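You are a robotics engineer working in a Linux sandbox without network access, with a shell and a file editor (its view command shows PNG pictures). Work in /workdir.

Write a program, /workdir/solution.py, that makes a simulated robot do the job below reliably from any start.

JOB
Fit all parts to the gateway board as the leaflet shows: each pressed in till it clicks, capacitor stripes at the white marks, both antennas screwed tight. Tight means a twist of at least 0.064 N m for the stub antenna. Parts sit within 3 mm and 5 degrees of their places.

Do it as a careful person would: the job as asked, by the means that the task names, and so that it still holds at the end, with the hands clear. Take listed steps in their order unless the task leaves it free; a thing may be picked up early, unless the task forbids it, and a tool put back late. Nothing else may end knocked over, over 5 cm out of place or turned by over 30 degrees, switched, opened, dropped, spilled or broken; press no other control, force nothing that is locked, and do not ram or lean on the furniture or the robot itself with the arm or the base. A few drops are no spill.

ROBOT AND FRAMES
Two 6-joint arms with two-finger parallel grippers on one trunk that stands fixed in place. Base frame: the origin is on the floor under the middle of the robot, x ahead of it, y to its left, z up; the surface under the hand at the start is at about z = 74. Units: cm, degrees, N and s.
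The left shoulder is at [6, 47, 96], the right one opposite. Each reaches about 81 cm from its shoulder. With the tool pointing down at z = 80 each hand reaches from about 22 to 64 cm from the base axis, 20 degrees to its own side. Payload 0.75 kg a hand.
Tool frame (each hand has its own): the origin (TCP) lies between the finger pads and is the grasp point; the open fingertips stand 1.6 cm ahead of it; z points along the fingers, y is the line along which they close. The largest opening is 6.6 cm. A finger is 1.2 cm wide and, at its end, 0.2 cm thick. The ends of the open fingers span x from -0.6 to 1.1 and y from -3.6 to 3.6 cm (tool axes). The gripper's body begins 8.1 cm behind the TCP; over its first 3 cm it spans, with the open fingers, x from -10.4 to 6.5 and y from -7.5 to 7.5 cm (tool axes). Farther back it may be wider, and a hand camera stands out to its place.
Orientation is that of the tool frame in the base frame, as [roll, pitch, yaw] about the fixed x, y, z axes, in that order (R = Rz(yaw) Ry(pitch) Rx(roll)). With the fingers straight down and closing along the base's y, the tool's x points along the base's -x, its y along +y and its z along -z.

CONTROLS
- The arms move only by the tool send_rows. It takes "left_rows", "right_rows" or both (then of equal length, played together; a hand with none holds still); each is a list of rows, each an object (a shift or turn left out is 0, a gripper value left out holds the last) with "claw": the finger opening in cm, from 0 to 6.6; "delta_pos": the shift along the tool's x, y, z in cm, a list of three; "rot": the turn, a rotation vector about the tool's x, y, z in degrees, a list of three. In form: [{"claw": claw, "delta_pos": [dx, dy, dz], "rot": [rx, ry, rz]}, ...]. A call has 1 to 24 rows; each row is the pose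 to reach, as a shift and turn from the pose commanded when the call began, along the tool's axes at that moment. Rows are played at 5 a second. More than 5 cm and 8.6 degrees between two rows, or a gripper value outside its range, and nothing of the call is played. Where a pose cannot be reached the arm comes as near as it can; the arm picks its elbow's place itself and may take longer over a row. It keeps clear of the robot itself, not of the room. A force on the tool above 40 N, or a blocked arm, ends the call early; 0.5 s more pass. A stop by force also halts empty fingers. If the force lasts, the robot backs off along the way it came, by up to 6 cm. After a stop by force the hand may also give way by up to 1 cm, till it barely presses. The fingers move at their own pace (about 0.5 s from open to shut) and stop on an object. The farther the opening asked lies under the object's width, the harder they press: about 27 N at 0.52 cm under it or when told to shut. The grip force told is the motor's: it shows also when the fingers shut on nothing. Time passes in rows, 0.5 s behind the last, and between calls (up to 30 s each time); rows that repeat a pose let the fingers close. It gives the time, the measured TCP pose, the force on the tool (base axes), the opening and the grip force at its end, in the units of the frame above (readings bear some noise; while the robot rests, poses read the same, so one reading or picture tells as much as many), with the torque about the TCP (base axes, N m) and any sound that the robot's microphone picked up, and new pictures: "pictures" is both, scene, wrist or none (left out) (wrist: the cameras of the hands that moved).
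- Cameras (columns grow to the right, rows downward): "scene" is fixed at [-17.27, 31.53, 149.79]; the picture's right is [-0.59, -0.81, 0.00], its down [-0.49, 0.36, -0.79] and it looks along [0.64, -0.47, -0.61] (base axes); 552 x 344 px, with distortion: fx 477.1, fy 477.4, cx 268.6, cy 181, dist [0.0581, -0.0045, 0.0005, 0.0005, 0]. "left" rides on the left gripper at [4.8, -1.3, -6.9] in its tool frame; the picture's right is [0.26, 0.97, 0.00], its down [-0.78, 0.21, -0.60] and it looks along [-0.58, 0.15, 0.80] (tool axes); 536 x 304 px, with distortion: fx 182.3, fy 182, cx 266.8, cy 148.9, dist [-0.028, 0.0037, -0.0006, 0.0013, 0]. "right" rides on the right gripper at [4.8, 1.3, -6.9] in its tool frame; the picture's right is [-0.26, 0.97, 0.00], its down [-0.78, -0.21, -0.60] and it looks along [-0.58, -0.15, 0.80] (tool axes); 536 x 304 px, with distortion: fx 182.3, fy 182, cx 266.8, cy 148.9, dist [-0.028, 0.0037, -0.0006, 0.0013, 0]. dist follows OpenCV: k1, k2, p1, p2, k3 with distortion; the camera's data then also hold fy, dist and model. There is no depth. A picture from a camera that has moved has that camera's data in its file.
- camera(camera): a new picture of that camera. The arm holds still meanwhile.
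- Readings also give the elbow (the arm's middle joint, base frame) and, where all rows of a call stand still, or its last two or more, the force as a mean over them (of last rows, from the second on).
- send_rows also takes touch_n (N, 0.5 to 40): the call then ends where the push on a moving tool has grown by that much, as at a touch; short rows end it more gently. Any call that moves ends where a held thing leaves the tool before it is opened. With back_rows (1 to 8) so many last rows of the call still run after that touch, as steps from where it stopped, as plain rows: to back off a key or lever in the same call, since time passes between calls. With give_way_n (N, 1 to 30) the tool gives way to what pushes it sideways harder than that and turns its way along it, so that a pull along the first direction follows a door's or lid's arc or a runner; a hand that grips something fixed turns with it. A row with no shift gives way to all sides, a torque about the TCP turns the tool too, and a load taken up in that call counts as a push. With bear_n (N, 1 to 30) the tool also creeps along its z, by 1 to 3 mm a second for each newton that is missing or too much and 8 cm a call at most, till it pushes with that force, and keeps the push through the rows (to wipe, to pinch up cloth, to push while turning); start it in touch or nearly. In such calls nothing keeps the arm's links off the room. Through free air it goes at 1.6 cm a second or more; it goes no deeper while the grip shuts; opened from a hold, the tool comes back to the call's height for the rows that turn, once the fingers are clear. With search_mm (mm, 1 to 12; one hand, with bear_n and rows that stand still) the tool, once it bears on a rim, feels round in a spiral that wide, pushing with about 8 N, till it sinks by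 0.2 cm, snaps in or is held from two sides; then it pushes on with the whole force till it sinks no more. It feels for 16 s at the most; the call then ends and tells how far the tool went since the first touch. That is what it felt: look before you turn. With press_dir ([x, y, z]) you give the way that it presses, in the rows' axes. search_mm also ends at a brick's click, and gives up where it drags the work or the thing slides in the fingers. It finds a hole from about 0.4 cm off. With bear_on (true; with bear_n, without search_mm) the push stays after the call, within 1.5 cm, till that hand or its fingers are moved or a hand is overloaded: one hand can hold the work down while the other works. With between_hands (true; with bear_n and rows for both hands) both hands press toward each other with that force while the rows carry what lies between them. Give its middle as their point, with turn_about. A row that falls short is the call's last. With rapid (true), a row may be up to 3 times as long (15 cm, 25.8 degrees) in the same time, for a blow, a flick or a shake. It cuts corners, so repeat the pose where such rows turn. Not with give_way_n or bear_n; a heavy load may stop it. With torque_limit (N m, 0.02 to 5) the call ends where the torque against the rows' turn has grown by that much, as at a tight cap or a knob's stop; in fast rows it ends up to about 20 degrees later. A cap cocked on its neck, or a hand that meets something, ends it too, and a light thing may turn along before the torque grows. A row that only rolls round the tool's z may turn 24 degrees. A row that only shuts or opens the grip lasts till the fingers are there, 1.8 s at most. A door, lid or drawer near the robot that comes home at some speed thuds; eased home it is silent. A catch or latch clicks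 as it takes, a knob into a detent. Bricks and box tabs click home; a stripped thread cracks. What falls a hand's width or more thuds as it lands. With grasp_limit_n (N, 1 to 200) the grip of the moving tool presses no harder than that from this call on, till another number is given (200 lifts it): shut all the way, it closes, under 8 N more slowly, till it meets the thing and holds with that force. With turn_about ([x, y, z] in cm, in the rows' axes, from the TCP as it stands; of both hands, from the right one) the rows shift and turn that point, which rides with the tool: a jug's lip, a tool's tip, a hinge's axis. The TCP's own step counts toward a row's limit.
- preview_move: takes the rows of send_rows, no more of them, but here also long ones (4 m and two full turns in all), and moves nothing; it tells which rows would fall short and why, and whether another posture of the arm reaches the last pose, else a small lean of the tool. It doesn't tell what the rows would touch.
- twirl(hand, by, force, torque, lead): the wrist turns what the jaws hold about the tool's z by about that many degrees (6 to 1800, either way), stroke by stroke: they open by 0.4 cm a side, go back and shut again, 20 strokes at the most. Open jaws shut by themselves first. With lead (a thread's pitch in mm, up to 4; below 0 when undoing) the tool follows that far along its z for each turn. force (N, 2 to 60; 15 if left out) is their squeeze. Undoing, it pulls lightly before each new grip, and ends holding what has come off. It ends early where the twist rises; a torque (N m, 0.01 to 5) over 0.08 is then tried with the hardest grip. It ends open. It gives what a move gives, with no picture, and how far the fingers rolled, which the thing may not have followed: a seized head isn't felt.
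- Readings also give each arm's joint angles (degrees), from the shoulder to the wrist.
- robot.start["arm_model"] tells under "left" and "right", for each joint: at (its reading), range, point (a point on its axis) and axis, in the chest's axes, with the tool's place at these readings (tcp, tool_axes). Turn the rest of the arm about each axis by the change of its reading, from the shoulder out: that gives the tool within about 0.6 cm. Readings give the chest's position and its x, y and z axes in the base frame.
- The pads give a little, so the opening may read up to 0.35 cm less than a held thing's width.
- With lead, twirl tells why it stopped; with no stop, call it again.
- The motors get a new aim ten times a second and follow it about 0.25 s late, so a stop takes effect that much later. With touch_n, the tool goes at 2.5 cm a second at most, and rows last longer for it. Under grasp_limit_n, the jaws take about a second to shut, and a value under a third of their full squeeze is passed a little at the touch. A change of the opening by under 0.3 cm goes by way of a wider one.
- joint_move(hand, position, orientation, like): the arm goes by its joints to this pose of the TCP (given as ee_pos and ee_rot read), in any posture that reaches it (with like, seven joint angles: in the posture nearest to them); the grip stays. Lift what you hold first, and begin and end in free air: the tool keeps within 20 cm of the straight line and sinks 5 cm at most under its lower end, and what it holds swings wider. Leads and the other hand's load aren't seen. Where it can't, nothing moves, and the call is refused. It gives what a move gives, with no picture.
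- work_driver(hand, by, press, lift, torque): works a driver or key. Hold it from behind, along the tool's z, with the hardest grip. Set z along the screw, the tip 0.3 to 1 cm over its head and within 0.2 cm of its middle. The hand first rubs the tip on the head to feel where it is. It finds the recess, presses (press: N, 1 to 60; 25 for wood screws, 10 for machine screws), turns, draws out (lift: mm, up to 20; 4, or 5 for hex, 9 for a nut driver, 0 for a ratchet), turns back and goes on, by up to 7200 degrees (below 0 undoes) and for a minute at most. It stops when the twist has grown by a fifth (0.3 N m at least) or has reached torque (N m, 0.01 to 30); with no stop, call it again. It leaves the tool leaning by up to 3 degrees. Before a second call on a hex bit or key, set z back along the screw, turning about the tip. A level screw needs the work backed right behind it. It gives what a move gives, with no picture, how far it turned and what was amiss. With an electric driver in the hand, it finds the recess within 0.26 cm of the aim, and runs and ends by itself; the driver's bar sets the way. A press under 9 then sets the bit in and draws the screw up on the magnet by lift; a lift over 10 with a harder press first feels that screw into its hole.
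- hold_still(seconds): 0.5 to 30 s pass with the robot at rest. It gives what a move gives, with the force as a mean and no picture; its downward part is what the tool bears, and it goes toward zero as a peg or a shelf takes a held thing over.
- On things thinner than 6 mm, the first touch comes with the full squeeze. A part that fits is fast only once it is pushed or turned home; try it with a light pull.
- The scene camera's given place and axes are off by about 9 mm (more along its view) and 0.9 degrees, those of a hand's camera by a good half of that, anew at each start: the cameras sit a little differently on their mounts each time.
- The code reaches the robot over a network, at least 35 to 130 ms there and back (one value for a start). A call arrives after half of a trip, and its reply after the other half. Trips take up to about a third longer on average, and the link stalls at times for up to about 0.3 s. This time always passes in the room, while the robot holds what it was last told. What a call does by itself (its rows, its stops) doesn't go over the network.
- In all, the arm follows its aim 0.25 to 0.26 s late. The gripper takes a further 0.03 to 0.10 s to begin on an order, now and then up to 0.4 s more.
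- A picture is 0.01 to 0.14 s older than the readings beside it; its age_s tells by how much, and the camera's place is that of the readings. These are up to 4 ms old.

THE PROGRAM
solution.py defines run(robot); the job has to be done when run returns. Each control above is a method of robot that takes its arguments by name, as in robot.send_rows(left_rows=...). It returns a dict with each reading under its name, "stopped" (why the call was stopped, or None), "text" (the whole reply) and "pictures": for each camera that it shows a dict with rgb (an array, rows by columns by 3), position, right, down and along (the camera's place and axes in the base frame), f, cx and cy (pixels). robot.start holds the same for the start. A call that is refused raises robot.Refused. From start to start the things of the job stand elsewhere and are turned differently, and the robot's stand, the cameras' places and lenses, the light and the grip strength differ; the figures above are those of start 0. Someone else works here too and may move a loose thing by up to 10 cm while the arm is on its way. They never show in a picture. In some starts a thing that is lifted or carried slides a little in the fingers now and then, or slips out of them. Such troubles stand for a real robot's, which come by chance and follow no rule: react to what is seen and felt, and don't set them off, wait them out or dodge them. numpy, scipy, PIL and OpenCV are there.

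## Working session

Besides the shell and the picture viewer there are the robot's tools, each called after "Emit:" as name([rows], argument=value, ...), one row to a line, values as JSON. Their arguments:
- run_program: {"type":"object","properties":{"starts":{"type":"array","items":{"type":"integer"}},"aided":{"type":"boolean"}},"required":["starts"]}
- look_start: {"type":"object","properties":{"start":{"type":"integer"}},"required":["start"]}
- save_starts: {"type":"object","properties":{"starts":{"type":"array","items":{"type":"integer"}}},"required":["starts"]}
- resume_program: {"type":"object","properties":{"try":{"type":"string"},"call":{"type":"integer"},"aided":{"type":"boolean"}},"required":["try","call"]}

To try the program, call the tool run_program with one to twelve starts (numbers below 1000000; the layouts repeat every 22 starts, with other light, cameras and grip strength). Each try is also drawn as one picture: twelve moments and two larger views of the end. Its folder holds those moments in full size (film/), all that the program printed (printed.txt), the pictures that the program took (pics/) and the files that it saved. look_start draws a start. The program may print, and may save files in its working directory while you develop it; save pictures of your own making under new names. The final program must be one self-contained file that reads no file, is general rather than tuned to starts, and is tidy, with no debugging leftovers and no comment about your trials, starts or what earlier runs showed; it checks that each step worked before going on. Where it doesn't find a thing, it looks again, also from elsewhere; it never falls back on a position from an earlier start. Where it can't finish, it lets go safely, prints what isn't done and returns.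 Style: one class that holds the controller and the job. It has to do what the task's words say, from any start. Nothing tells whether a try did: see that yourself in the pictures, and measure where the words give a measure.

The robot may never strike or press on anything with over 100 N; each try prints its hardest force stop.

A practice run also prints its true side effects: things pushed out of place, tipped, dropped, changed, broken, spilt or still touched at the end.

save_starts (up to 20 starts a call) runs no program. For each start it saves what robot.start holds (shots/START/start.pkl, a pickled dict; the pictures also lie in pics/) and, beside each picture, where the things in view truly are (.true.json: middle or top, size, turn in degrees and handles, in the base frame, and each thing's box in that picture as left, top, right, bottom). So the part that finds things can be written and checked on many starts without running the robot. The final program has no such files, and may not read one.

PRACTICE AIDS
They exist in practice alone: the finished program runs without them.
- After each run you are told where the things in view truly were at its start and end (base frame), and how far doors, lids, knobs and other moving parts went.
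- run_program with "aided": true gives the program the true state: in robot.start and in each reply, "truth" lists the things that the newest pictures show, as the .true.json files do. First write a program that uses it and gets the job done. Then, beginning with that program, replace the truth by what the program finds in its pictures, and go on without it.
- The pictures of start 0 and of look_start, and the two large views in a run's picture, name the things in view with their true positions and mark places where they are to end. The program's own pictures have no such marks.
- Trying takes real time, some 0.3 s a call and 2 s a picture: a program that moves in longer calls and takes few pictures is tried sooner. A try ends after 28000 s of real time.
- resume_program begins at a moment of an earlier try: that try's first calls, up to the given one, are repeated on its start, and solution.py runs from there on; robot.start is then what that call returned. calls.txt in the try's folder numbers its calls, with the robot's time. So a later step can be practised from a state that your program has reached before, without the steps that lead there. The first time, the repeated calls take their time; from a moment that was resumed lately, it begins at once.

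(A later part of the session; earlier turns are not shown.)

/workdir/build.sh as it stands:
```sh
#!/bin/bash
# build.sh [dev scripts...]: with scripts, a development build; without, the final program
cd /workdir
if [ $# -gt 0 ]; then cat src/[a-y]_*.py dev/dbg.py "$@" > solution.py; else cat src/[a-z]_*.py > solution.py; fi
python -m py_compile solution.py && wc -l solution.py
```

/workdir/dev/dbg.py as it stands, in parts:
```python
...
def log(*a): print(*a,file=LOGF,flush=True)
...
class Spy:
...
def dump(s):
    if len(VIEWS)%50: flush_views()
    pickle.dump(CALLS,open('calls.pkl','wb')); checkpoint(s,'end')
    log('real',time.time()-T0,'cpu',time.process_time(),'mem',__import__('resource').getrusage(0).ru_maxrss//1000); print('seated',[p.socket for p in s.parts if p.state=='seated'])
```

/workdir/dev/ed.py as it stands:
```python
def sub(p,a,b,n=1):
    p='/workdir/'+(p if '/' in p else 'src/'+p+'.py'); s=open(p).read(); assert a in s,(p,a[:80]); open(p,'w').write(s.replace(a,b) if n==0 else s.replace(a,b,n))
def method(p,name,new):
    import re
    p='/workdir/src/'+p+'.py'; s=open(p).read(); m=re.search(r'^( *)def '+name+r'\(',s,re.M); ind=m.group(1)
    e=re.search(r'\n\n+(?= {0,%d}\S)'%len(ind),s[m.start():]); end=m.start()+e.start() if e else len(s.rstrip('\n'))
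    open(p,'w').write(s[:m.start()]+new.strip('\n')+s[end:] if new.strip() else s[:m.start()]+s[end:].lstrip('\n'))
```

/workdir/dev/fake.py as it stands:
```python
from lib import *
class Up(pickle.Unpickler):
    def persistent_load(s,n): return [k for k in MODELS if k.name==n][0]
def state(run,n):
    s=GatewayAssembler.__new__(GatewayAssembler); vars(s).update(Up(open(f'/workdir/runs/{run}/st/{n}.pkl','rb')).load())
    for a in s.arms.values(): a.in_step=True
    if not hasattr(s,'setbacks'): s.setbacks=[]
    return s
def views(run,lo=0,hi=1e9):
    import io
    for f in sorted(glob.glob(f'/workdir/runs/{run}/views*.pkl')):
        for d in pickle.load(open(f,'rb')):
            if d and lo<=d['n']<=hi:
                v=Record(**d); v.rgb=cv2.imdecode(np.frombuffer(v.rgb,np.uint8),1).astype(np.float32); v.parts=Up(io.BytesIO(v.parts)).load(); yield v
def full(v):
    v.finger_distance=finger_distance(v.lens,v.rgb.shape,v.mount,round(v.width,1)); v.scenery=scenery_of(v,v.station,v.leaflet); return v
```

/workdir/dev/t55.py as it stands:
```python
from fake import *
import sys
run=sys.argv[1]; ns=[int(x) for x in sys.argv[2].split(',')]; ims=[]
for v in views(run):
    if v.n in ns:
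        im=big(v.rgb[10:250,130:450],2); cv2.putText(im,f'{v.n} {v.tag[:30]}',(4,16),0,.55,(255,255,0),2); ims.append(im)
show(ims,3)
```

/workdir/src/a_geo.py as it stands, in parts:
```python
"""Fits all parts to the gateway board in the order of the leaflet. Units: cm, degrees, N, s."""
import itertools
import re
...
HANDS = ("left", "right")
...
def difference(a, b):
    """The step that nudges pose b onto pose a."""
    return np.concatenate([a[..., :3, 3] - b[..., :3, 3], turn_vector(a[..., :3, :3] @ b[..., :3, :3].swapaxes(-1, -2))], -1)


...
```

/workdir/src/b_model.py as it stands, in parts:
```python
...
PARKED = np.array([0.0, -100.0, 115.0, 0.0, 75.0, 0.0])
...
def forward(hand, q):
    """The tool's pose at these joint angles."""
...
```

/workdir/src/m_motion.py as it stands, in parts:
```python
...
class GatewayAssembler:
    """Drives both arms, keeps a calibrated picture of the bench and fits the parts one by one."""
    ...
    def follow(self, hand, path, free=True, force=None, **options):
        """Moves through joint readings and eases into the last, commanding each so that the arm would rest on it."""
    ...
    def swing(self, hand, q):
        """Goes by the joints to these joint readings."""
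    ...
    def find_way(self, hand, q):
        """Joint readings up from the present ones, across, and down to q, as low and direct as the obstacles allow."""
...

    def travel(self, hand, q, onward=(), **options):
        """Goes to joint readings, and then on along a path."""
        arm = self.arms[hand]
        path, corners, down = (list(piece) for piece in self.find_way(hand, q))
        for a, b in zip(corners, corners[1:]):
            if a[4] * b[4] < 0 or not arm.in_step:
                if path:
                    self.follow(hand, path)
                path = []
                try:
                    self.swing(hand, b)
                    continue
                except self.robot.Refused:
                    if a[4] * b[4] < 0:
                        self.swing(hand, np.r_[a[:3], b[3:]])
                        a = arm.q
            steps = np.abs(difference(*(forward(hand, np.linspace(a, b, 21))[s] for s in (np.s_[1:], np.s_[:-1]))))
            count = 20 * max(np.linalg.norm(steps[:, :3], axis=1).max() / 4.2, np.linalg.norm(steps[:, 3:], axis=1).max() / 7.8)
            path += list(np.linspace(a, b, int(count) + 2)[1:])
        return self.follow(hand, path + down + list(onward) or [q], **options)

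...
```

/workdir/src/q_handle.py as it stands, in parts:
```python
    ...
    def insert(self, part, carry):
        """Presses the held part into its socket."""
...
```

```bash
cd /workdir; cat > dev/x10.py <<'E'
def run(robot):
    s=GatewayAssembler(Spy(robot)); rng=np.random.default_rng(1); h='right'; a=s.arms[h]
    try:
        for hh in HANDS: s.swing(hh,PARKED)
        def go(b):
            A=a.q; steps=np.abs(difference(*(forward(h,np.linspace(A,b,21))[x] for x in (np.s_[1:],np.s_[:-1]))))
            count=20*max(np.linalg.norm(steps[:,:3],axis=1).max()/4.2,np.linalg.norm(steps[:,3:],axis=1).max()/7.8)
            t=s.reply['clock']; s.follow(h,list(np.linspace(A,b,int(count)+2)[1:]),False); return round(s.reply['clock']-t,1),int(count)+1
        for i in range(24):
            b=np.array([rng.uniform(-10,40),rng.uniform(-95,-80),rng.uniform(95,115),rng.uniform(-80,80),rng.uniform(15,60)*(-1 if a.q[4]>0 else 1),rng.uniform(-150,150)])
            A=a.q.copy()
            try:
                if i<12: t=go(b)
                else:
                    m=(A+b)/2; m[4]=12*np.sign(A[4]); t=go(m); m[4]*=-1; t=t,go(m),go(b)
            except Trouble as e: t=e
            log('FLIP',i,A.round(),b.round(),(a.q-b).round(1),t)
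    except Exception: log(traceback.format_exc())
    dump(s)
E
./build.sh dev/x10.py
```

```text
2265 solution.py
```

Emit:
run_program(starts=[1], aided=true)

```text
start 1: the program ran to its end; ended at 140 s after 50 calls; force stops 0; side effects: none; picture: runs/019_start1/film.png
truly, at the start (base frame, cm): medium shield can middle [49.6, 20.3, 74.6], turned -151.0 degrees; small shield can middle [44.0, -75.7, 75.0], turned 128.0 degrees; long shield can middle [60.8, 3.9, 74.9], turned 37.0 degrees; heat sink middle [67.7, -52.5, 75.0], turned -16.0 degrees; heat sink middle [49.5, 3.3, 75.5], turned -75.0 degrees; blade fuse middle [30.9, -31.5, 74.2], turned 113.0 degrees; blade fuse middle [35.8, -38.5, 74.2], turned -142.0 degrees; three-way terminal plug middle [33.3, -64.0, 75.2], turned -55.0 degrees; four-way terminal plug middle [55.7, 18.9, 75.2], turned -78.0 degrees; five-way terminal plug middle [63.0, -42.1, 75.2], turned -118.0 degrees; plug-in relay middle [53.7, -3.9, 76.2], turned 158.0 degrees; plug-in relay middle [46.7, -47.5, 75.2], turned 90.0 degrees; plug-in relay middle [62.1, -6.4, 75.7], turned -148.0 degrees; capacitor middle [51.3, -52.6, 76.2], turned 26.0 degrees; capacitor middle [30.6, -51.6, 75.1], turned 127.0 degrees; radio card middle [50.7, -59.5, 75.1], turned -103.0 degrees
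truly, at the end (base frame, cm): medium shield can middle [49.6, 20.3, 74.6], turned -151.0 degrees; small shield can middle [44.0, -75.7, 75.0], turned 128.0 degrees; long shield can middle [60.8, 3.9, 74.9], turned 37.0 degrees; heat sink middle [67.7, -52.5, 75.0], turned -16.0 degrees; heat sink middle [49.5, 3.3, 75.5], turned -75.0 degrees; blade fuse middle [30.9, -31.5, 74.2], turned 113.0 degrees; blade fuse middle [35.8, -38.5, 74.2], turned -142.0 degrees; three-way terminal plug middle [33.3, -64.0, 75.2], turned -55.0 degrees; four-way terminal plug middle [55.7, 18.9, 75.2], turned -78.0 degrees; five-way terminal plug middle [63.0, -42.1, 75.2], turned -118.0 degrees; plug-in relay middle [53.7, -3.9, 76.2], turned 158.0 degrees; plug-in relay middle [62.1, -6.4, 75.7], turned -148.0 degrees; capacitor middle [51.3, -52.6, 76.2], turned 26.0 degrees; radio card middle [50.7, -59.5, 75.1], turned -103.0 degrees; radio card middle [26.7, 1.4, 74.6], turned -70.0 degrees; stub antenna middle [43.5, -8.7, 77.4], turned -90.0 degrees
seated []
```

```bash
cd /workdir; grep -v '^  #' runs/019_start1/log.txt | sed 's/  */ /g; s/\. / /g' | cut -c1-200
```

```text
FLIP 0 [ -0 -100 115 0 75 -0.] [ 16 -81 98 72 -29 -23.] [ 0 -0.1 -0 1 0.4 -0.9] (4.2, 16)
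FLIP 1 [ 16 -81 98 73 -29 -24.] [ 31 -89 106 -76 49 11.] [-0.2 -0.3 -0 0.6 -0.1 -0.4] (4.9, 20)
FLIP 2 [ 31 -89 106 -75 49 11.] [ 6 -83 101 -7 -21 -29.] [ 0.2 -0 0.3 0.8 0 -0.9] (3.2, 11)
FLIP 3 [ 7 -83 101 -7 -21 -30.] [ 0 -91 110 -35 37 144.] [ 0.2 0 -0 -0.7 0.1 0.7] (5.3, 22)
FLIP 4 [ 0 -91 110 -36 37 145.] [ 38 -84 106 -36 -22 141.] [ 0.1 0.2 -0.2 -0.1 0.2 0.1] (3.4, 12)
FLIP 5 [ 38 -84 106 -36 -22 141.] [ 16 -93 107 44 43 125.] [ 0.3 -0.3 0.1 -0.2 -0.1 0.2] (3.7, 14)
FLIP 6 [ 16 -94 108 44 42 125.] [ -8 -87 104 -70 -44 106.] [ 0.3 0.3 -0.1 0.1 0.2 -0.2] (5.1, 21)
FLIP 7 [ -8 -87 104 -70 -44 106.] [ 20 -91 112 2 38 76.] [-0 -0.1 0.1 -0.4 0.1 -0 ] (3.9, 14)
FLIP 8 [ 20 -91 112 1 38 76.] [ -3 -83 109 46 -24 91.] [ 0.3 0.1 0.4 -0.3 0 0.5] (3.5, 13)
FLIP 9 [ -2 -83 109 46 -24 91.] [ -0 -94 112 58 54 -8.] [-0.4 -0.5 0.4 -0.1 0.2 0 ] (4.3, 17)
FLIP 10 [ -1 -94 113 58 55 -8.] [ 4 -95 108 35 -53 -65.] [-0.2 -0.8 0.5 -0.1 0.4 0.3] (4.6, 18)
FLIP 11 [ 4 -96 108 35 -52 -65.] [ 1 -85 111 74 22 -5.] [-0.1 0.2 -0.1 -0.8 0.4 1 ] (4.4, 17)
FLIP 12 [ 1 -85 111 73 22 -4.] [ 35 -89 107 -76 -45 126.] [-0.1 -0.3 0.1 -0.2 0.1 -0.1] ((1.9, 4), (1.9, 4), (3.0, 10))
FLIP 13 [ 35 -89 107 -76 -45 126.] [ 31 -82 108 -41 50 -86.] [ 0.1 0.4 -0.1 0.3 0.3 -0 ] ((3.5, 13), (1.9, 4), (3.7, 14))
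FLIP 14 [ 31 -81 108 -40 50 -87.] [ 32 -94 112 -54 -32 -55.] [-0.4 -0.1 -0.1 -0.5 -0.2 0.4] ((2.4, 6), (1.8, 4), (1.7, 4))
FLIP 15 [ 31 -94 111 -54 -32 -55.] [ 25 -92 103 -79 27 -24.] [ 0.5 0.1 -0 0.2 0.4 0 ] ((1.6, 3), (1.8, 4), (1.4, 3))
FLIP 16 [ 25 -92 103 -79 27 -24.] [ -5 -86 103 36 -44 -21.] [ 0.3 -0.3 0.1 0.5 0.4 -0.2] ((2.7, 9), (1.8, 4), (2.8, 10))
FLIP 17 [ -4 -86 103 37 -44 -21.] [ 33 -86 111 -25 39 -91.] [-0.1 0 0.1 -0.1 0.2 0.4] ((3.1, 11), (1.8, 4), (3.3, 11))
FLIP 18 [ 33 -86 111 -25 40 -91.] [ 40 -91 100 -68 -27 79.] [ 0 -0.3 0.2 0.2 -0.3 -0.3] ((3.2, 11), (2.0, 4), (2.7, 9))
FLIP 19 [ 40 -92 100 -68 -27 79.] [ 25 -93 103 -13 45 -13.] [ 0.2 -0.4 0.3 -0.4 -0 0.6] ((1.8, 5), (1.8, 4), (2.1, 6))
FLIP 20 [ 25 -94 103 -13 45 -13.] [ 19 -82 110 -22 -35 -40.] [ 0.2 0.2 -0.1 -0.3 0.2 0.4] ((1.8, 4), (1.9, 4), (1.6, 3))
FLIP 21 [ 19 -82 109 -22 -35 -39.] [ -5 -92 101 -30 29 23.] [-0.2 -0.5 0.4 0.7 -0.2 -0.8] ((2.0, 5), (1.9, 4), (2.2, 6))
FLIP 22 [ -5 -92 101 -29 29 22.] [ 39 -83 111 41 -42 125.] [-0.3 0.2 0.2 -0.5 0.1 0.3] ((3.1, 11), (1.8, 4), (3.2, 12))
FLIP 23 [ 38 -83 111 41 -42 126.] [ 24 -87 97 -2 25 -110.] [ 0.1 -0.3 0.1 -1 0.1 0.7] ((4.5, 18), (1.9, 4), (4.6, 18))
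CHECKPOINT 50 end cpu 4
real 90.74439859390259 cpu 4.481628403 mem 132
```

```bash
cd /workdir; python - <<'E'
import sys; sys.path.insert(0,'dev')
from ed import *
method('m_motion','travel','''
    def travel(self, hand, q, onward=(), **options):
        """Goes to joint readings, and then on along a path; after a stop, a move by the joints first settles the command."""
        path, corners, down = (list(piece) for piece in self.find_way(hand, q))
        if not self.arms[hand].in_step:
            self.follow(hand, path or corners[:1])
            path = []
            with contextlib.suppress(self.robot.Refused):
                self.swing(hand, corners[0])
        for a, b in zip(corners, corners[1:]):
            steps = np.abs(difference(*(forward(hand, np.linspace(a, b, 21))[s] for s in (np.s_[1:], np.s_[:-1]))))
            count = 20 * max(np.linalg.norm(steps[:, :3], axis=1).max() / 4.2, np.linalg.norm(steps[:, 3:], axis=1).max() / 7.8)
            path += list(np.linspace(a, b, int(count) + 2)[1:])
        return self.follow(hand, path + down + list(onward), **options)
''')
sub('a_geo','import itertools','import contextlib\nimport itertools')
E
cd dev; python - <<'E'
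from fake import *
for v in views('018_start4',46,112): print(v.n,v.tag[:40],[ (t['centre'],t['tilt'],t['yaw']) for t in v.truth if 'capac' in t['name']][:1])
E
python t55.py 018_start4 48,50,52,58,59,60
```

```text
46 travel/look_from/sweep/prepare/run [([61.4, -51.3, 76.5], 0, -94.0)]
48 travel/look_from/examine/advance [([61.4, -51.3, 76.5], 0, -94.0)]
50 travel/look_from/examine/advance [([61.4, -51.3, 76.5], 0, -94.0)]
53 travel/go_over/pick/advance [([61.4, -51.3, 76.5], 0, -94.0)]
62 lift/pick/advance/fit_step [([61.2, -51.3, 79.2], 0, -94.0)]
63 travel/go_over/insert/advance [([52.9, -18.0, 80.0], 1, -89.0)]
64 creep/insert/advance/fit_step [([53.2, -18.2, 79.1], 0, -90.0)]
74 rest/insert/advance/fit_step/run [([53.1, -18.3, 78.4], 1, -89.0)]
75 lift/insert/advance/fit_step [([53.0, -18.3, 80.2], 1, -89.0)]
76 creep/insert/advance/fit_step [([53.2, -18.2, 79.7], 1, -89.0)]
88 rest/insert/advance/fit_step/run [([53.3, -18.4, 78.4], 1, -89.0)]
89 lift/insert/advance/fit_step [([53.2, -18.4, 80.6], 1, -89.0)]
90 creep/insert/advance/fit_step [([53.4, -18.3, 80.1], 1, -89.0)]
101 rest/insert/advance/fit_step/run [([53.2, -18.5, 78.4], 0, -89.0)]
102 lift/insert/advance/fit_step [([53.2, -18.5, 80.8], 0, -89.0)]
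106 travel/go_over/lay_down/put_aside/recove [([29.7, -30.5, 78.0], 1, 10.0)]
109 lift/let_go/lay_down/put_aside/recover [([31.7, -29.9, 75.1], 90, -119.0)]
111 rest/look_from/examine/advance/fit_step [([31.7, -29.9, 75.1], 90, -119.0)]
112 travel/look_from/examine/advance [([31.7, -29.9, 75.1], 90, -119.0)]
```

View /workdir/v/a.png

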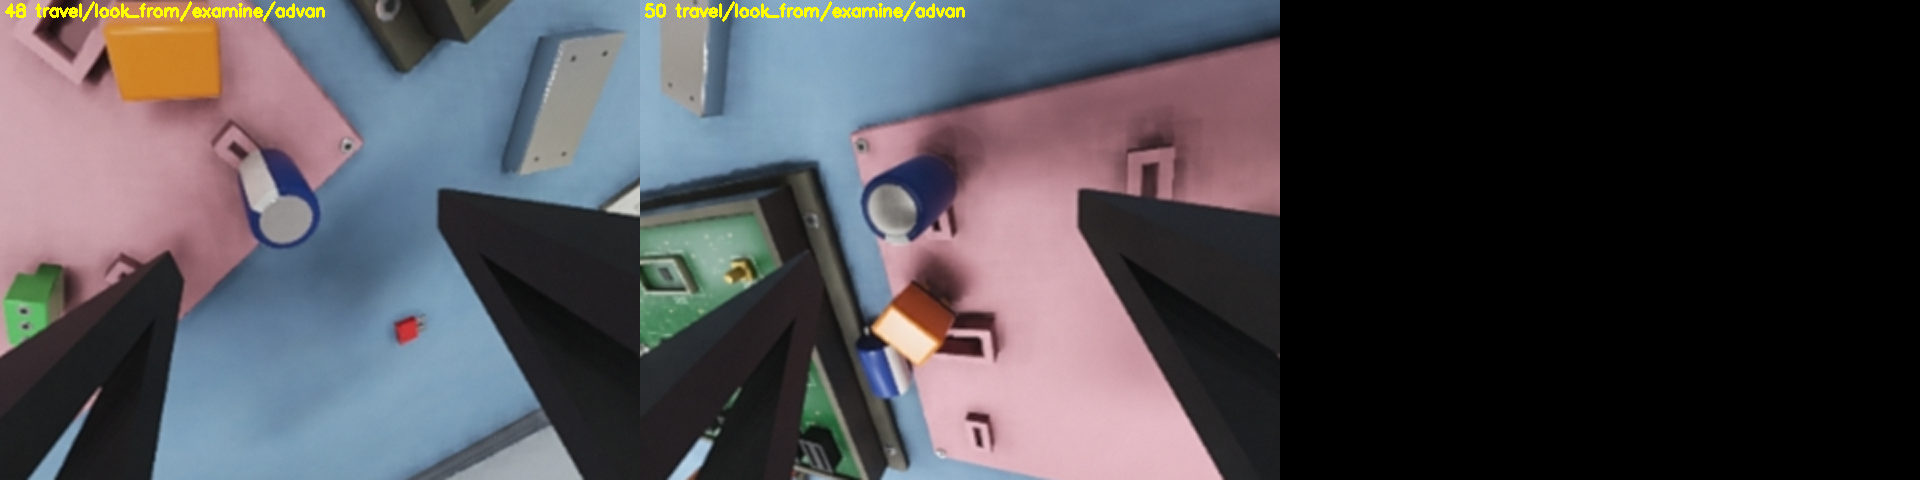

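```bash
cd /workdir; cat > dev/cl.sh <<'E'
#!/bin/bash
# cl.sh RUN from to: the calls' log
awk -v a=$2 -v b=$3 '/^  #/{n=substr($1,2)+0} n>=a&&n<=b' /workdir/runs/$1/log.txt | sed -E 's/np.float64//g; s/  */ /g; s/-0\. /0 /g; s/\. / /g; s/\.\]/]/g; s/\[ /[/g; s/ t[0-9.]+ / /; s/array//; s/\([0-9.]+s\)//' | cut -c1-${4:-170}
E
chmod +x dev/cl.sh; dev/cl.sh 018_start4 53 76; cd dev;  python t55.py 018_start4 53,62,63,64,74,76
```

```text
 #53 travel/go_over r [8.3 -21.34 3.64] z [0.02 -0.02 -1 ] F [3 0 2] w 6.61 0.1 
 #54 rest/pick r [8.24 -21.27 3.58] z [0.02 -0.01 -1 ] F [-4 2 -1] w 3.58 0.1 
 #55 creep/pick r [8.29 -21.12 2.09] z [0.02 -0.01 -1 ] F [2 0 5] w 3.58 0.1 
 #56 creep/line_up r [8.08 -21.12 2.03] z [0.01 0 -1 ] F [-4 1 -0] w 3.58 0.0 
 #57 creep/line_up r [8.33 -21.11 2 ] z [0.02 0 -1 ] F [6 0 -2] w 3.58 0.0 
 #58 creep/pick r [8.42 -21.11 1.21] z [0.03 0 -1 ] F [-1 -1 2] w 3.58 0.1 
 #59 creep/pick r [8.37 -21.12 1.09] z [0.02 0 -1 ] F [2 -1 3] w 3.58 0.1 
 #60 creep/line_up r [8.25 -21.1 1.08] z [0.02 0 -1 ] F [2 0 0] w 3.58 0.0 
 #61 rest/pick r [8.17 -21.1 1.1 ] z [0.01 0 -1 ] F [-5 1 0] w 2.03 26.1 
 #62 lift/pick r* [8.24 -21.26 0.73] rv [-0.2 -0.5 -4.4] F [-1 0 -6] w 2.03 26.6 
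REFIT ((0.7), (0.82), ([-0.07, 0.08, -0.17, -0.48, 0.06, 0 ])) taken
 #63 travel/go_over r* [-0.19 12.13 1.29] rv [0.2 0 0.3] F [-2 0 4] w 2.03 26.1 
REFIT ((0.6), (0.61), ([-0.01, 0.01, -0.03, -0.09, -0.19, -0.01])) 
SIGHT_SOCKET seat [0.05 11.91 -0.52] fix [0.05 0.01 -0.02 -0.2 -0.14 0.02] part-seat [-0.24 0.22 1.81 0.39 0.12 0.27] 
 #64 creep/insert r* [0.07 11.92 0.4 ] rv [-0.5 -0.6 -0.1] F [-5 -4 3] w 2.03 26.5 
REFIT ((0.57), (0.57), ([0.01, 0 , 0 , -0.01, -0.21, 0 ])) 
SIGHT_SOCKET seat [0.03 11.94 -0.51] fix [0.03 0.04 -0.01 -0.26 -0.21 0.06] part-seat [0.03 -0.02 0.91 -0.21 -0.37 -0.13] 
 #65 creep/feel_in r* [0.03 11.85 -0.3 ] rv [-0.6 -0.3 0.1] F [-10 -6 5] w 2.03 26.9 
FEEL_IN capacitor True off [0 -0.09 0.21 -0.38 -0.07 0.05] depth 0.55 
 #66 creep/press_home r* [0.05 11.86 -0.31] rv [-0.6 -0.3 0.2] F [-12 -8 6] w 2.03 26.6 
 #67 bear/press_home r* [0.07 11.86 -0.33] rv [-0.6 -0.4 0.2] F [8 5 12] w 2.03 26.2 
 #68 bear/press_home r* [0.09 11.86 -0.34] rv [-0.4 -0.5 0.2] F [8 5 17] w 2.03 27.0 
 #69 bear/press_home r* [0.1 11.85 -0.35] rv [-0.4 -0.6 0.1] F [1 1 22] w 2.03 26.5 
 #70 bear/press_home r* [0.08 11.86 -0.41] rv [-0.4 -0.6 0.1] F [-1 0 25] w 2.03 26.9 
 #71 bear/press_home r* [0.07 11.84 -0.55] rv [-0.4 -0.8 0.2] F [2 1 29] w 2.03 26.8 
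 #72 bear/press_home r* [0.02 11.82 -1 ] rv [-0.4 -0.8 0.1] F [-4 -2 30] w 2.11 27.4 
 #73 rest/press_home r* [-0.04 11.85 -1.05] rv [-0.3 -0.7 0.1] F [6 4 1] w 2.06 27.0 
PRESS_HOME capacitor False off [-0.07 -0.08 -0.54 -0.05 -0.49 0.09] 
 #74 rest/insert r* [0.01 11.91 -1.03] rv [-0.1 -0.8 0.1] F [3 3 1] w 2.06 26.4 
 #75 lift/insert r* [-0.1 11.92 0.82] rv [-0.2 -0.4 0.1] F [0 0 -5] w 2.06 26.6 
REFIT ((0.07), (0.19), ([-0.05, 0.02, 0.07, -0.37, -0.5 , 0 ])) taken
SIGHT_SOCKET seat [0.05 11.94 -0.53] fix [0.05 0.05 -0.03 -0.2 -0.19 0.09] part-seat [-0.19 -0.01 1.42 -0.39 -0.68 0.05] 
 #76 creep/insert r* [0 12 0.37] rv [-0.1 -0.2 0.2] F [-14 -9 1] w 2.06 26.6 
REFIT ((0.17), (0.36), ([-0.09, 0.08, 0.12, 0.61, 0.66, 0.01])) taken
SIGHT_SOCKET seat [0.04 11.92 -0.53] fix [0.04 0.02 -0.03 -0.17 -0.17 0.08] part-seat [-0.15 0.18 1.02 0.66 0.61 0.09] 
```

View /workdir/v/a.png

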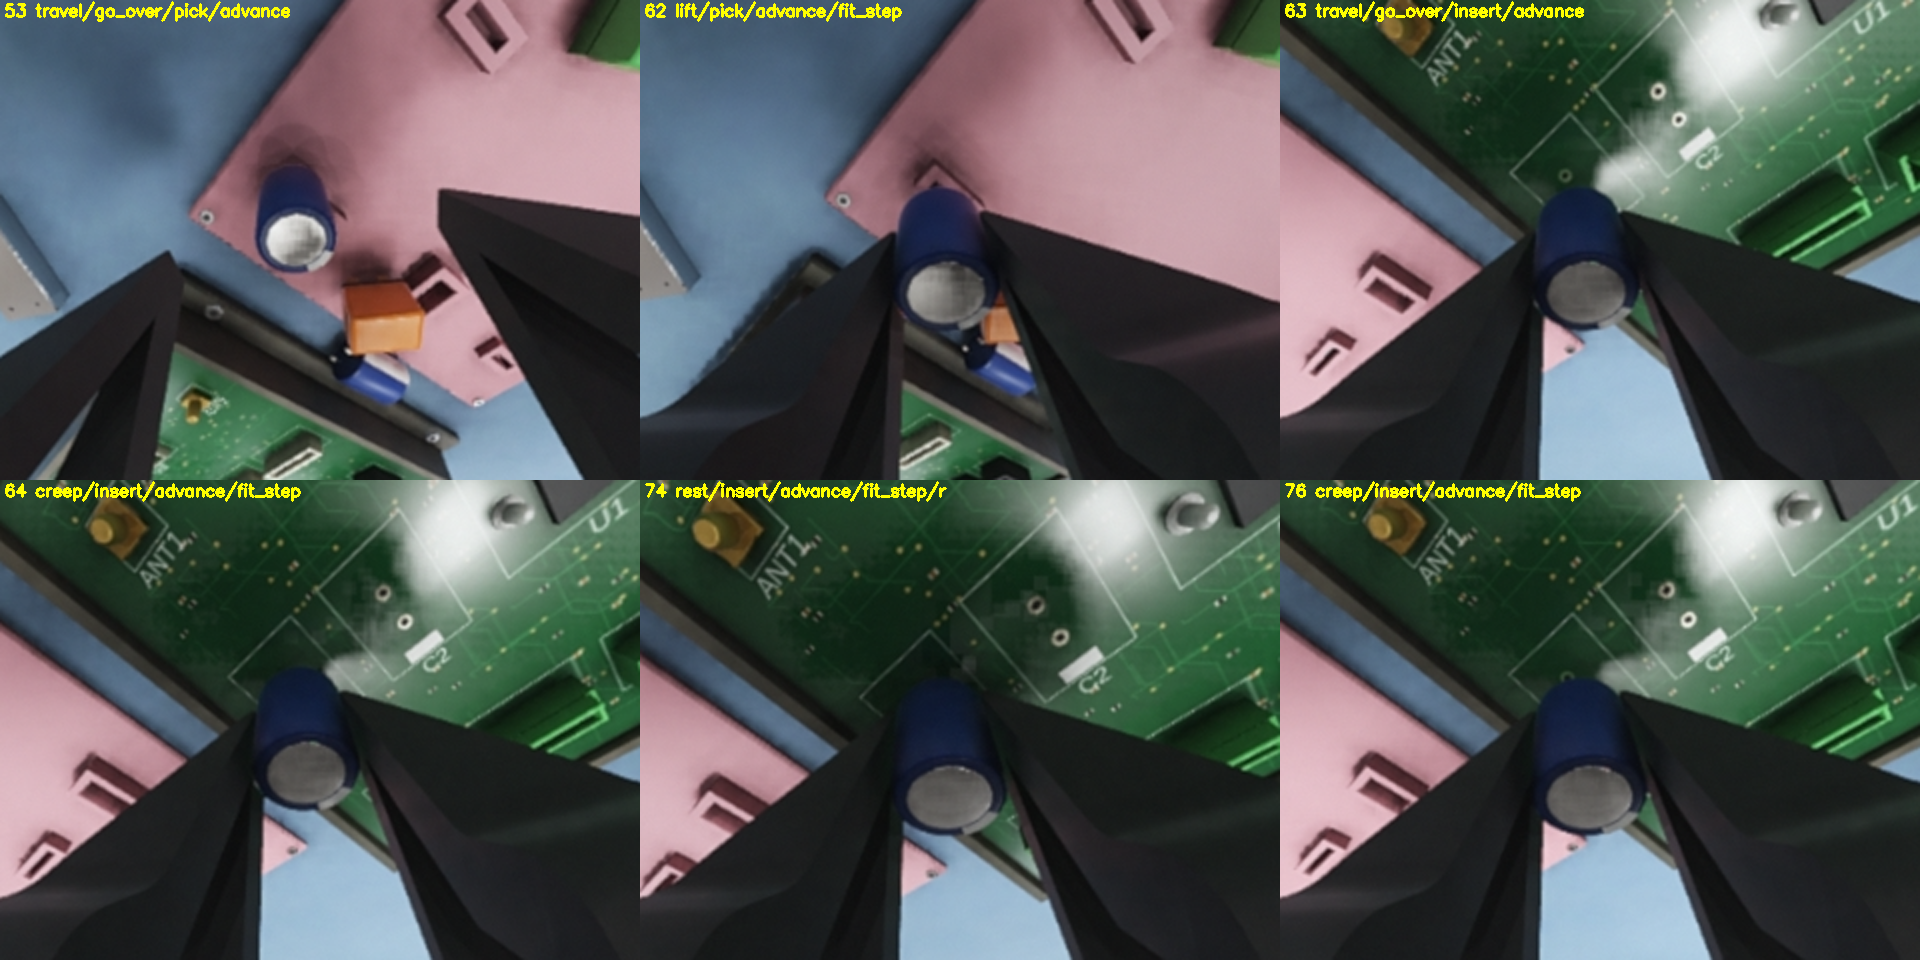

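```bash
cd /workdir; sed -n 1,327p src/d_fit.py
```

```text
# ---------------------------------------------------------------- finding the parts in pictures

def tones(rgb):
    """Warmth, tint and lightness of colours."""
    return np.log(rgb + 25) @ np.array([[70, 0, -70], [41, -82, 41], [33, 33, 33]]).T - (0, 0, 400)


def colour_table():
    """For each colour, in steps of four, how likely each material is."""
    tone = tones(4 * np.mgrid[0:64, 0:64, 0:64].reshape(3, -1).T + 1.5)
    odds = np.zeros((len(tone), len(PLAIN)), np.float32)
    for material, middle, (a, b, c, d, e, f) in COLOURS:
        far = np.square((tone - middle) @ np.linalg.inv([[a, b, d], [0, c, e], [0, 0, f]])).sum(1)
        odds[:, MATERIALS.index(material)] += (1 + far / 8) ** -5.5 / (a * c * f)
    odds[:, :2] *= np.clip(np.exp((tone[:, 2:] - 55) / 15), 0.1, 4)
    return (odds / (odds.sum(1, keepdims=True) + 1e-30)).reshape(64, 64, 64, -1).astype(np.float16)


COLOUR_TABLE = colour_table()
SHARP = 12
FAMILIES = (("orange", "red"), ("blue", "navy"), ("green",), ("white",), ("black",))


def materials_in(rgb):
    index = np.clip(rgb / 4, 0, 63).astype(np.uint8)
    return COLOUR_TABLE[index[..., 0], index[..., 1], index[..., 2]].astype(np.float32)


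def covered_by(view, parts, margin):
    """Which pixels these parts cover, widened by a margin in cm."""
    mask = np.zeros(view.rgb.shape[:2], np.uint8)
    for part in parts:
        local = apply(inverse(view.camera) @ part.place, part.kind.hull.vertices)
        if local[:, 2].min() > 1 and (np.abs(local[:, :2]).max(1) < 2 * local[:, 2]).all():
            rim = cv2.convexHull(project(view.lens, local).round().astype(np.int32))
            cv2.fillConvexPoly(mask, rim, 1)
            cv2.polylines(mask, [rim], True, 1, 1 + int(2 * margin * view.lens[0] / local[:, 2].mean()))
    return mask > 0


def blobs_in(view, parts):
    """Areas in the parts' colours that neither the scenery nor the known parts explain."""
    chances = materials_in(view.rgb * view.gains)
    free = (view.finger_distance > 4) & ~covered_by(view, parts, 0.3)
    eye, found = view.camera[:3, 3], []
    for colours in FAMILIES:
        numbers = [PLAIN.index(colour) for colour in colours]
        mask = (chances[..., numbers].sum(2) > 0.6) & free & (view.scenery >> numbers[0] & 1 == 0)
        count, labels, stats, centres = cv2.connectedComponentsWithStats(
            cv2.morphologyEx(mask.astype(np.uint8), cv2.MORPH_OPEN, np.ones((3, 3))))
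        for label in range(1, count):
            line = sight_lines(view.lens, centres[label])[0]
            ray = view.camera[:3, :3] @ unit(line)
            distance = (TABLE_HEIGHT + 1.2 - eye[2]) / min(ray[2], -0.01)
            area = stats[label, 4] * (distance / view.lens[0]) ** 2 / np.linalg.norm(line) ** 3
            if 0 < distance < 48 and slant(ray) < 80 and 0.5 < area < 60:
                mine = cv2.GaussianBlur((labels == label).astype(np.float32), (0, 0), view.lens[0] / distance)
                ray = view.camera[:3, :3] @ unit(sight_lines(view.lens, cv2.minMaxLoc(mine)[3])[0])
                found.append(Record(colours=colours, eye=eye, ray=ray, point=eye + distance * ray, area=area, view=view,
                                    worth=stats[label, 4] / distance))
    return found


def patch_of(view, middle, radius, others=(), screens=()):
    """The piece of a view round a point, with each pixel's evidence for each material; None if it is out of sight."""
    local = apply(inverse(view.camera), middle)
    if local[2] < 2 or np.abs(local[:2]).max() > 2 * local[2]:
        return None
    half = 1.1 * radius * view.lens[0] * np.linalg.norm(local) / local[2] ** 2 + 4
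    u0, v0 = np.maximum(project(view.lens, local) - half, 0).astype(int)
    u1, v1 = np.maximum(project(view.lens, local) + half, 0).astype(int)
    rgb = view.rgb[v0:v1, u0:u1].astype(np.float32) * view.gains
    if min(rgb.shape[:2]) < 10:
        return None
    lens, scale = (*view.lens[:2], view.lens[2] - u0, view.lens[3] - v0, *view.lens[4:]), view.lens[0] / np.linalg.norm(local)
    v, u = np.mgrid[0:rgb.shape[0], 0:rgb.shape[1]]
    rays = sight_lines(lens, np.stack([u, v], -1)).reshape(*u.shape, 3)
    free = (view.finger_distance > 1.5)[v0:v1, u0:u1] & ~covered_by(view, others, 0.05)[v0:v1, u0:u1]
    free &= nearest_entry(screens, view.camera[:3, 3], rays @ view.camera[:3, :3].T) > local[2] - 1
    free[[0, -1]], free[:, [0, -1]] = False, False
    chances, tone = materials_in(rgb), tones(rgb).astype(np.float32)
    doubtful = chances * ((view.scenery[v0:v1, u0:u1, None] >> np.arange(len(PLAIN))) & 1)
    evidence = ((chances - doubtful) @ EVIDENCE + doubtful @ np.where(EVIDENCE > 0, 0, 2 * EVIDENCE).clip(-1)).astype(np.float32)
    around = cv2.medianBlur(np.clip(tone[..., 2] + 40, 0, 255).astype(np.uint8), 2 * int(0.35 * scale) + 3) - 40.0
    for material, (sign, weight) in SPOTS.items():
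        spots = cv2.GaussianBlur(np.maximum(sign * (tone[..., 2] - around), 0), (0, 0), 0.06 * scale)
        evidence[..., MATERIALS.index(material)] += weight * np.clip(spots / 6 - 0.5, -1, 1)
    return Record(view=view, window=np.s_[v0:v1, u0:u1], rgb=rgb, tones=tone, lens=lens, camera=view.camera, free=free,
                  evidence=evidence * free[..., None], blurred={}, rays=rays, scale=scale)


def softened(patch, kind, blur):
    """A patch's evidence for a part's materials, one below the other, blurred; details are widened first."""
    if (blur, kind.name) not in patch.blurred:
        layers = []
        for material in kind.samples.palette:
            layer, width = patch.evidence[..., material], 2 * int(0.7 * blur * patch.scale) + 1
            if MATERIALS[material] != kind.colour:
                layer = cv2.dilate(layer, np.ones((width, width)))
            layers.append(cv2.GaussianBlur(layer, (0, 0), max(blur * patch.scale, 0.5)) * patch.free)
        patch.blurred[blur, kind.name] = np.concatenate(layers)
    return patch.blurred[blur, kind.name]


def rough_scores(kind, places, patches, blur):
    """How well the colours bear out each pose of a part, in square cm; the evidence is blurred by that many cm."""
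    total, samples = 0, kind.samples
    for patch in patches:
        rows = patch.rgb.shape[0]
        local = (inverse(patch.camera) @ places).astype(np.float32)
        pixels = project(patch.lens, apply(local, samples.points))
        pixels[..., 1] = np.clip(pixels[..., 1], 0, rows - 1) + rows * samples.layers
        eyes = inverse(local)[:, :3, 3] - kind.height / 2 * EZ
        facing = np.maximum(unit(eyes) @ samples.normals.T, 0) * samples.seen[(eyes @ DIRECTIONS.T).argmax(1)]
        size = (patch.lens[0] / patch.scale) ** 2 / (eyes ** 2).sum(1)
        total = total + size * (facing * sample(softened(patch, kind, blur), pixels)).sum(1)
    return total


def drawn(kind, place, patch):
    """The material that each pixel of a patch shows if the part lies there; -1 beside the part."""
    eye = inverse(place) @ patch.camera
    rays = patch.rays @ eye[:3, :3].T
    inside = np.isfinite(entry(kind.hull, eye[:3, 3], rays))
    picture = np.full(inside.shape, -1)
    picture[inside] = kind.materials[first_piece(kind.pieces, eye[:3, 3], rays[inside])[0]]
    return picture


def fine_score(kind, place, patches):
    """The evidence for a pose from pixels and edges, and the area of the part in sight (square cm)."""
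    score = most = 0
    for patch in patches:
        picture = drawn(kind, place, patch)
        edges = find_edges(kind, place, patch, 1.5)
        score += 0.06 * (edges.weights * (edges.strength * np.exp(-edges.errors ** 2) - 0.3)).sum()
        score += np.take_along_axis(patch.evidence, picture[..., None], 2).sum() / patch.scale ** 2
        most += ((picture >= 0) & (picture != MATERIALS.index("mirror")) & patch.free).sum() / patch.scale ** 2
    return score, most


def middle_of(kind, place):
    return apply(place, kind.height / 2 * EZ)


def moved(kind, places, steps):
    """Poses of a part nudged about its middle."""
    return nudged(places @ pose(kind.height / 2 * EZ), steps) @ pose(-kind.height / 2 * EZ)


def find_edges(kind, place, patch, reach):
    """Where the part's visible edges lie in a patch: points, their normals in the picture and the offsets found."""
    edges, eye = kind.edges, inverse(place) @ patch.camera
    facing = (unit(eye[:3, 3] - edges.points)[:, None] * edges.normals).sum(-1)
    rim = facing.prod(1) < 0
    crease = (facing.min(1) > 0.25) & (edges.normals.prod(1).sum(1) < 0.5) & (reach < 3)
    keep = np.nonzero(rim | crease)[0]
    keep = keep[first_piece(kind.pieces, eye[:3, 3], edges.points[keep] - eye[:3, 3])[1] > 0.997]
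    local = inverse(eye)
    pixels, normals = line_normals(patch.lens, apply(local, edges.points[keep]), edges.directions[keep] @ local[:3, :3].T)
    beside = pixels + np.array([-1.2, 1.2])[:, None, None] * normals
    rays = sight_lines(patch.lens, np.r_[beside.reshape(-1, 2), [[0, 0]]])[:-1] @ eye[:3, :3].T
    first, second = kind.materials[first_piece(kind.pieces, eye[:3, 3], rays)[0]].reshape(2, -1)
    offsets = np.arange(-reach, reach + 0.01, 0.5)

    def rise(image, gap):
        return across(image, pixels, normals, offsets + gap) - across(image, pixels, normals, offsets - gap)

    change, rows = rise(patch.evidence, 1.25), np.arange(len(keep))
    agreement = change[rows, :, second] - change[rows, :, first]
    sharpness = np.linalg.norm(rise(patch.tones, 0.75), axis=-1) - np.linalg.norm(rise(patch.tones, 2.25), axis=-1) / 3
    response = np.sqrt(np.maximum(sharpness, 0) / SHARP) * (0.6 + 0.4 * np.clip(agreement, -1, 1))
    errors, strength = peak(response + (reach >= 3) * agreement / 2, offsets)
    free = sample(patch.free.astype(np.float32), pixels + np.array([-2.0, 2.0])[:, None, None] * normals).min(0) > 0.99
    clear = free & ((first != second) | crease[keep])
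    return Record(points=apply(place, edges.points[keep][clear]), normals=normals[clear], errors=errors[clear],
                  weights=np.where(first != second, 1, 0.5)[clear], strength=np.minimum(strength, 1)[clear])


def fit_edges(kind, place, patches, prior=None, start=None, reaches=(4, 3, 2, 1.5, 1.5)):
    """Refines a part's pose by its edges, near a start pose of which the prior tells how well it is known."""
    start = place if start is None else start
    prior = np.diag(1 / np.square([0.5] * 3 + [10] * 3)) if prior is None else prior
    lift = pose(kind.height / 2 * EZ)
    for reach in reaches:
        slopes, errors = [], []
        for patch in patches:
            edges = find_edges(kind, place, patch, reach)
            trust = edges.weights * edges.strength * (edges.strength > 0.25)
            along = pixel_slopes(patch.lens, patch.camera, edges.points, edges.normals)
            slopes.append(step_slopes(along, edges.points, middle_of(kind, place)) * trust[:, None])
            errors.append(edges.errors * trust)
        step, information, _ = robust_step(np.concatenate(slopes), np.concatenate(errors), 0.15 + reach / 7, 4 * prior,
                                           difference(place @ lift, start @ lift))
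        place = moved(kind, place, step)
    return place, information / 4


# Per round of the search: blur, shift and turn of the trials, trials for each pose, poses kept.
SEARCH_ROUNDS = ((0.3, 0.5, 6, 2, 40), (0.3, 0.25, 9, 8, 20), (0.3, 0.15, 7, 12, 10), (0.12, 0.12, 5, 20, 6),
                 (0.06, 0.07, 3, 25, 3))


def distinct(kind, places):
    """The poses that differ clearly from all before them."""
    turned = (places[:, None, :3, :3] @ kind.symmetry).reshape(len(places), -1, 9)
    alike = (turned @ places[:, :3, :3].reshape(-1, 9).T).max(1) > 1 + 2 * np.cos(np.radians(14))
    middles = apply(places, [kind.height / 2 * EZ])[:, 0]
    alike &= np.linalg.norm(middles[:, None] - middles, axis=-1) < 0.6
    return places[~np.tril(alike, -1).any(1)]


def sunk(kind, places, ground):
    """How deep each pose puts a part into the table or into one of the ground's bodies."""
    corners = apply(places, kind.hull.vertices[::1 + len(kind.hull.vertices) // 24])
    depth = TABLE_HEIGHT - corners[..., 2]
    for body in ground:
        depth = np.maximum(depth, -(corners @ body.normals.T + body.heights).max(-1))
    return np.maximum(depth.max(-1) - 0.12, 0)


def search_part(kind, blob, site, patches, rng):
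    """The poses on a blob's line of sight that the colours bear out best: flat on the floor, and leaning."""
    def on_ray(heights):
        return blob.eye + np.multiply.outer((site.floor + heights - blob.eye[2]) / blob.ray[2], blob.ray)

    spins = pose(rotation=about(EZ, np.arange(0, 360 / len(kind.symmetry[:2]), 15)))[:, None]
    middles = on_ray(apply(kind.rests, [kind.bulk[0].vertices.mean(0)])[:, 0, 2])
    flat = (pose(middles * [1, 1, 0] + site.floor * EZ) @ spins @ kind.rests).reshape(-1, 4, 4)
    leaning = pose(on_ray(rng.uniform(0.3, 2.2, 250)), Rotation.random(250, random_state=rng).as_matrix())
    found = []
    for places, freedom in ((flat, [1, 1, 0, 0, 0, 1]), (leaning @ pose(-kind.height / 2 * EZ), 1)):
        if found and not site.may_lean:
            return found[0], []
        if found:
            tipped = rng.normal(0, [0.2] * 3 + [15] * 3, (16, len(found[0]), 6))
            places = np.r_[places, moved(kind, found[0], tipped).reshape(-1, 4, 4)]
        for blur, shift, swing, tries, kept in SEARCH_ROUNDS:
            steps = rng.normal(0, [shift] * 3 + [swing] * 3, (max(tries, 200 // len(places)), len(places), 6)) * freedom
            trials = np.r_[[places], moved(kind, places, steps)]
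            scores = (rough_scores(kind, trials.reshape(-1, 4, 4), patches, blur).reshape(trials.shape[:2])
                      - 4 * sunk(kind, trials, site.ground))
            best = np.argsort(-scores.max(0))[:3 * kept]
            places = distinct(kind, trials[scores.argmax(0)[best], best])[:kept]
        found.append(places)
    return found


def twins_of(kind, place):
    """Kinds and poses that look much like this one."""
    turns = [np.eye(3), *about(np.eye(3), [180] * 3)]
    if kind.name == "capacitor":
        turns = [flip @ roll for flip in turns[:2] for roll in about(EZ, np.arange(0, 360, 15))]
    elif kind.name in ("relay", "3-way plug") or "card" in kind.name:
        axis = EY if kind.name == "relay" else EX
        turns += [quarter @ t for quarter in about(axis, [90]) for t in turns]
    lift = pose(kind.height / 2 * EZ)
    alike = [other for other in MODELS if other is kind or "card" in other.name and "card" in kind.name]
    return [(other, place @ lift @ pose(rotation=t) @ inverse(lift)) for other in alike for t in turns]


def scenery_of(view, station, leaflet):
    """For each pixel, a bit for each material that the fixed things there can look like."""
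    v, u = np.mgrid[0:view.rgb.shape[0]:4, 0:view.rgb.shape[1]:4]
    rays = sight_lines(view.lens, np.stack([u, v], -1) + 1.5) @ view.camera[:3, :3].T
    eye = view.camera[:3, 3]
    depth = (TABLE_HEIGHT - eye[2]) / np.minimum(rays[:, 2], -1e-3)
    away = (np.abs(apply(inverse(station), eye + rays * depth[:, None])[:, :2] - (9.5, 0)) > (37, 64)).any(1)
    away |= nearest_entry([(PLINTH, np.eye(4)), (LEAFLET, leaflet), (LEAFLET_MARGIN, leaflet)], eye, rays) < depth
    bits = np.zeros(view.rgb.shape[:2], np.uint16)
    for where, materials in ((away, PLAIN[2:]),
                             (np.isfinite(nearest_entry([(b, station) for b in CARRIER], eye, rays)), ("black", "white", "gold")),
                             (np.isfinite(nearest_entry([(BOARD, station)], eye, rays)), ("green",))):
        wide = cv2.resize(cv2.dilate(where.reshape(u.shape).astype(np.uint8), np.ones((3, 3))), bits.shape[::-1])
        bits |= wide * np.uint16(sum(1 << MATERIALS.index(m) for m in materials))
    return bits


def laid(kind, place, floor):
    """The nearest pose in which a part rests flat on the floor."""
    ups = kind.rests[:, 2, :3] @ place[:3, :3].T
    up = ups[ups[:, 2].argmax()]
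    if kind.name == "capacitor" and abs(place[2, 2]) < 0.7:
        up = unit(EZ - place[2, 2] * place[:3, 2])
    elif kind.name == "capacitor" and place[2, 2] > 0:
        up = place[:3, 2]
    place = moved(kind, place, np.r_[0, 0, 0, unit(np.cross(up, EZ)) * slant(-up)])
    return shifted(place, (floor - apply(place, kind.hull.vertices)[:, 2].min()) * EZ)


def resting_prior(kind, place):
    """How well the pose of a part that rests flat is known beforehand."""
    prior = np.diag(1 / np.square([0.5, 0.5, 0.07, 0.5, 0.5, 10]))
    if kind.name == "capacitor":
        off_axis = np.eye(3) - np.outer(place[:3, 2], place[:3, 2])
        prior[3:, 3:] = off_axis @ prior[3:, 3:] @ off_axis + np.eye(3) / 100
    return prior


def polish(kind, place, patches, floor=None):
    """The best of a pose and its look-alikes once their edges are fitted; flat on the floor if one is given."""
    def refined(other, spot, reaches):
        return fit_edges(other, spot, patches, None if floor is None else resting_prior(other, spot), reaches=reaches)

    twins = twins_of(kind, refined(kind, place, (4, 3, 2))[0])
    if floor is not None:
        twins = [(other, laid(other, spot, floor)) for other, spot in twins]
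    rough = [rough_scores(other, spot[None], patches, 0)[0] for other, spot in twins]
    fits = []
    for other, spot in (twins[i] for i in np.argsort(rough)[::-1][:3]):
        spot, information = refined(other, spot, (3, 2, 1.5))
        score, most = fine_score(other, spot, patches)
        fits.append(Record(kind=other, place=spot, information=information, score=score, most=most, flat=floor is not None))
    return max(fits, key=lambda fit: fit.score)


def recognise(kinds, blob, site, patches, rng):
    """The kind of part and the pose that best explain a blob; site tells what it may rest on."""
    starts = ([], [])
    for kind in kinds:
        for group, places in zip(starts, search_part(kind, blob, site, patches, rng)):
            group += [(rough_scores(kind, place[None], patches, 0)[0], kind, place) for place in places]
    fits = [polish(kind, place, patches, floor) for group, floor, count in zip(starts, (site.floor, None), (2, 1))
            for _, kind, place in sorted(group, key=lambda start: -start[0])[:count + (len(kinds) > 1)]]
    return max(fits, key=lambda fit: fit.score - fit.most * (0.15 + 0.04 * (not fit.flat) + sunk(fit.kind, fit.place, site.ground)))
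```

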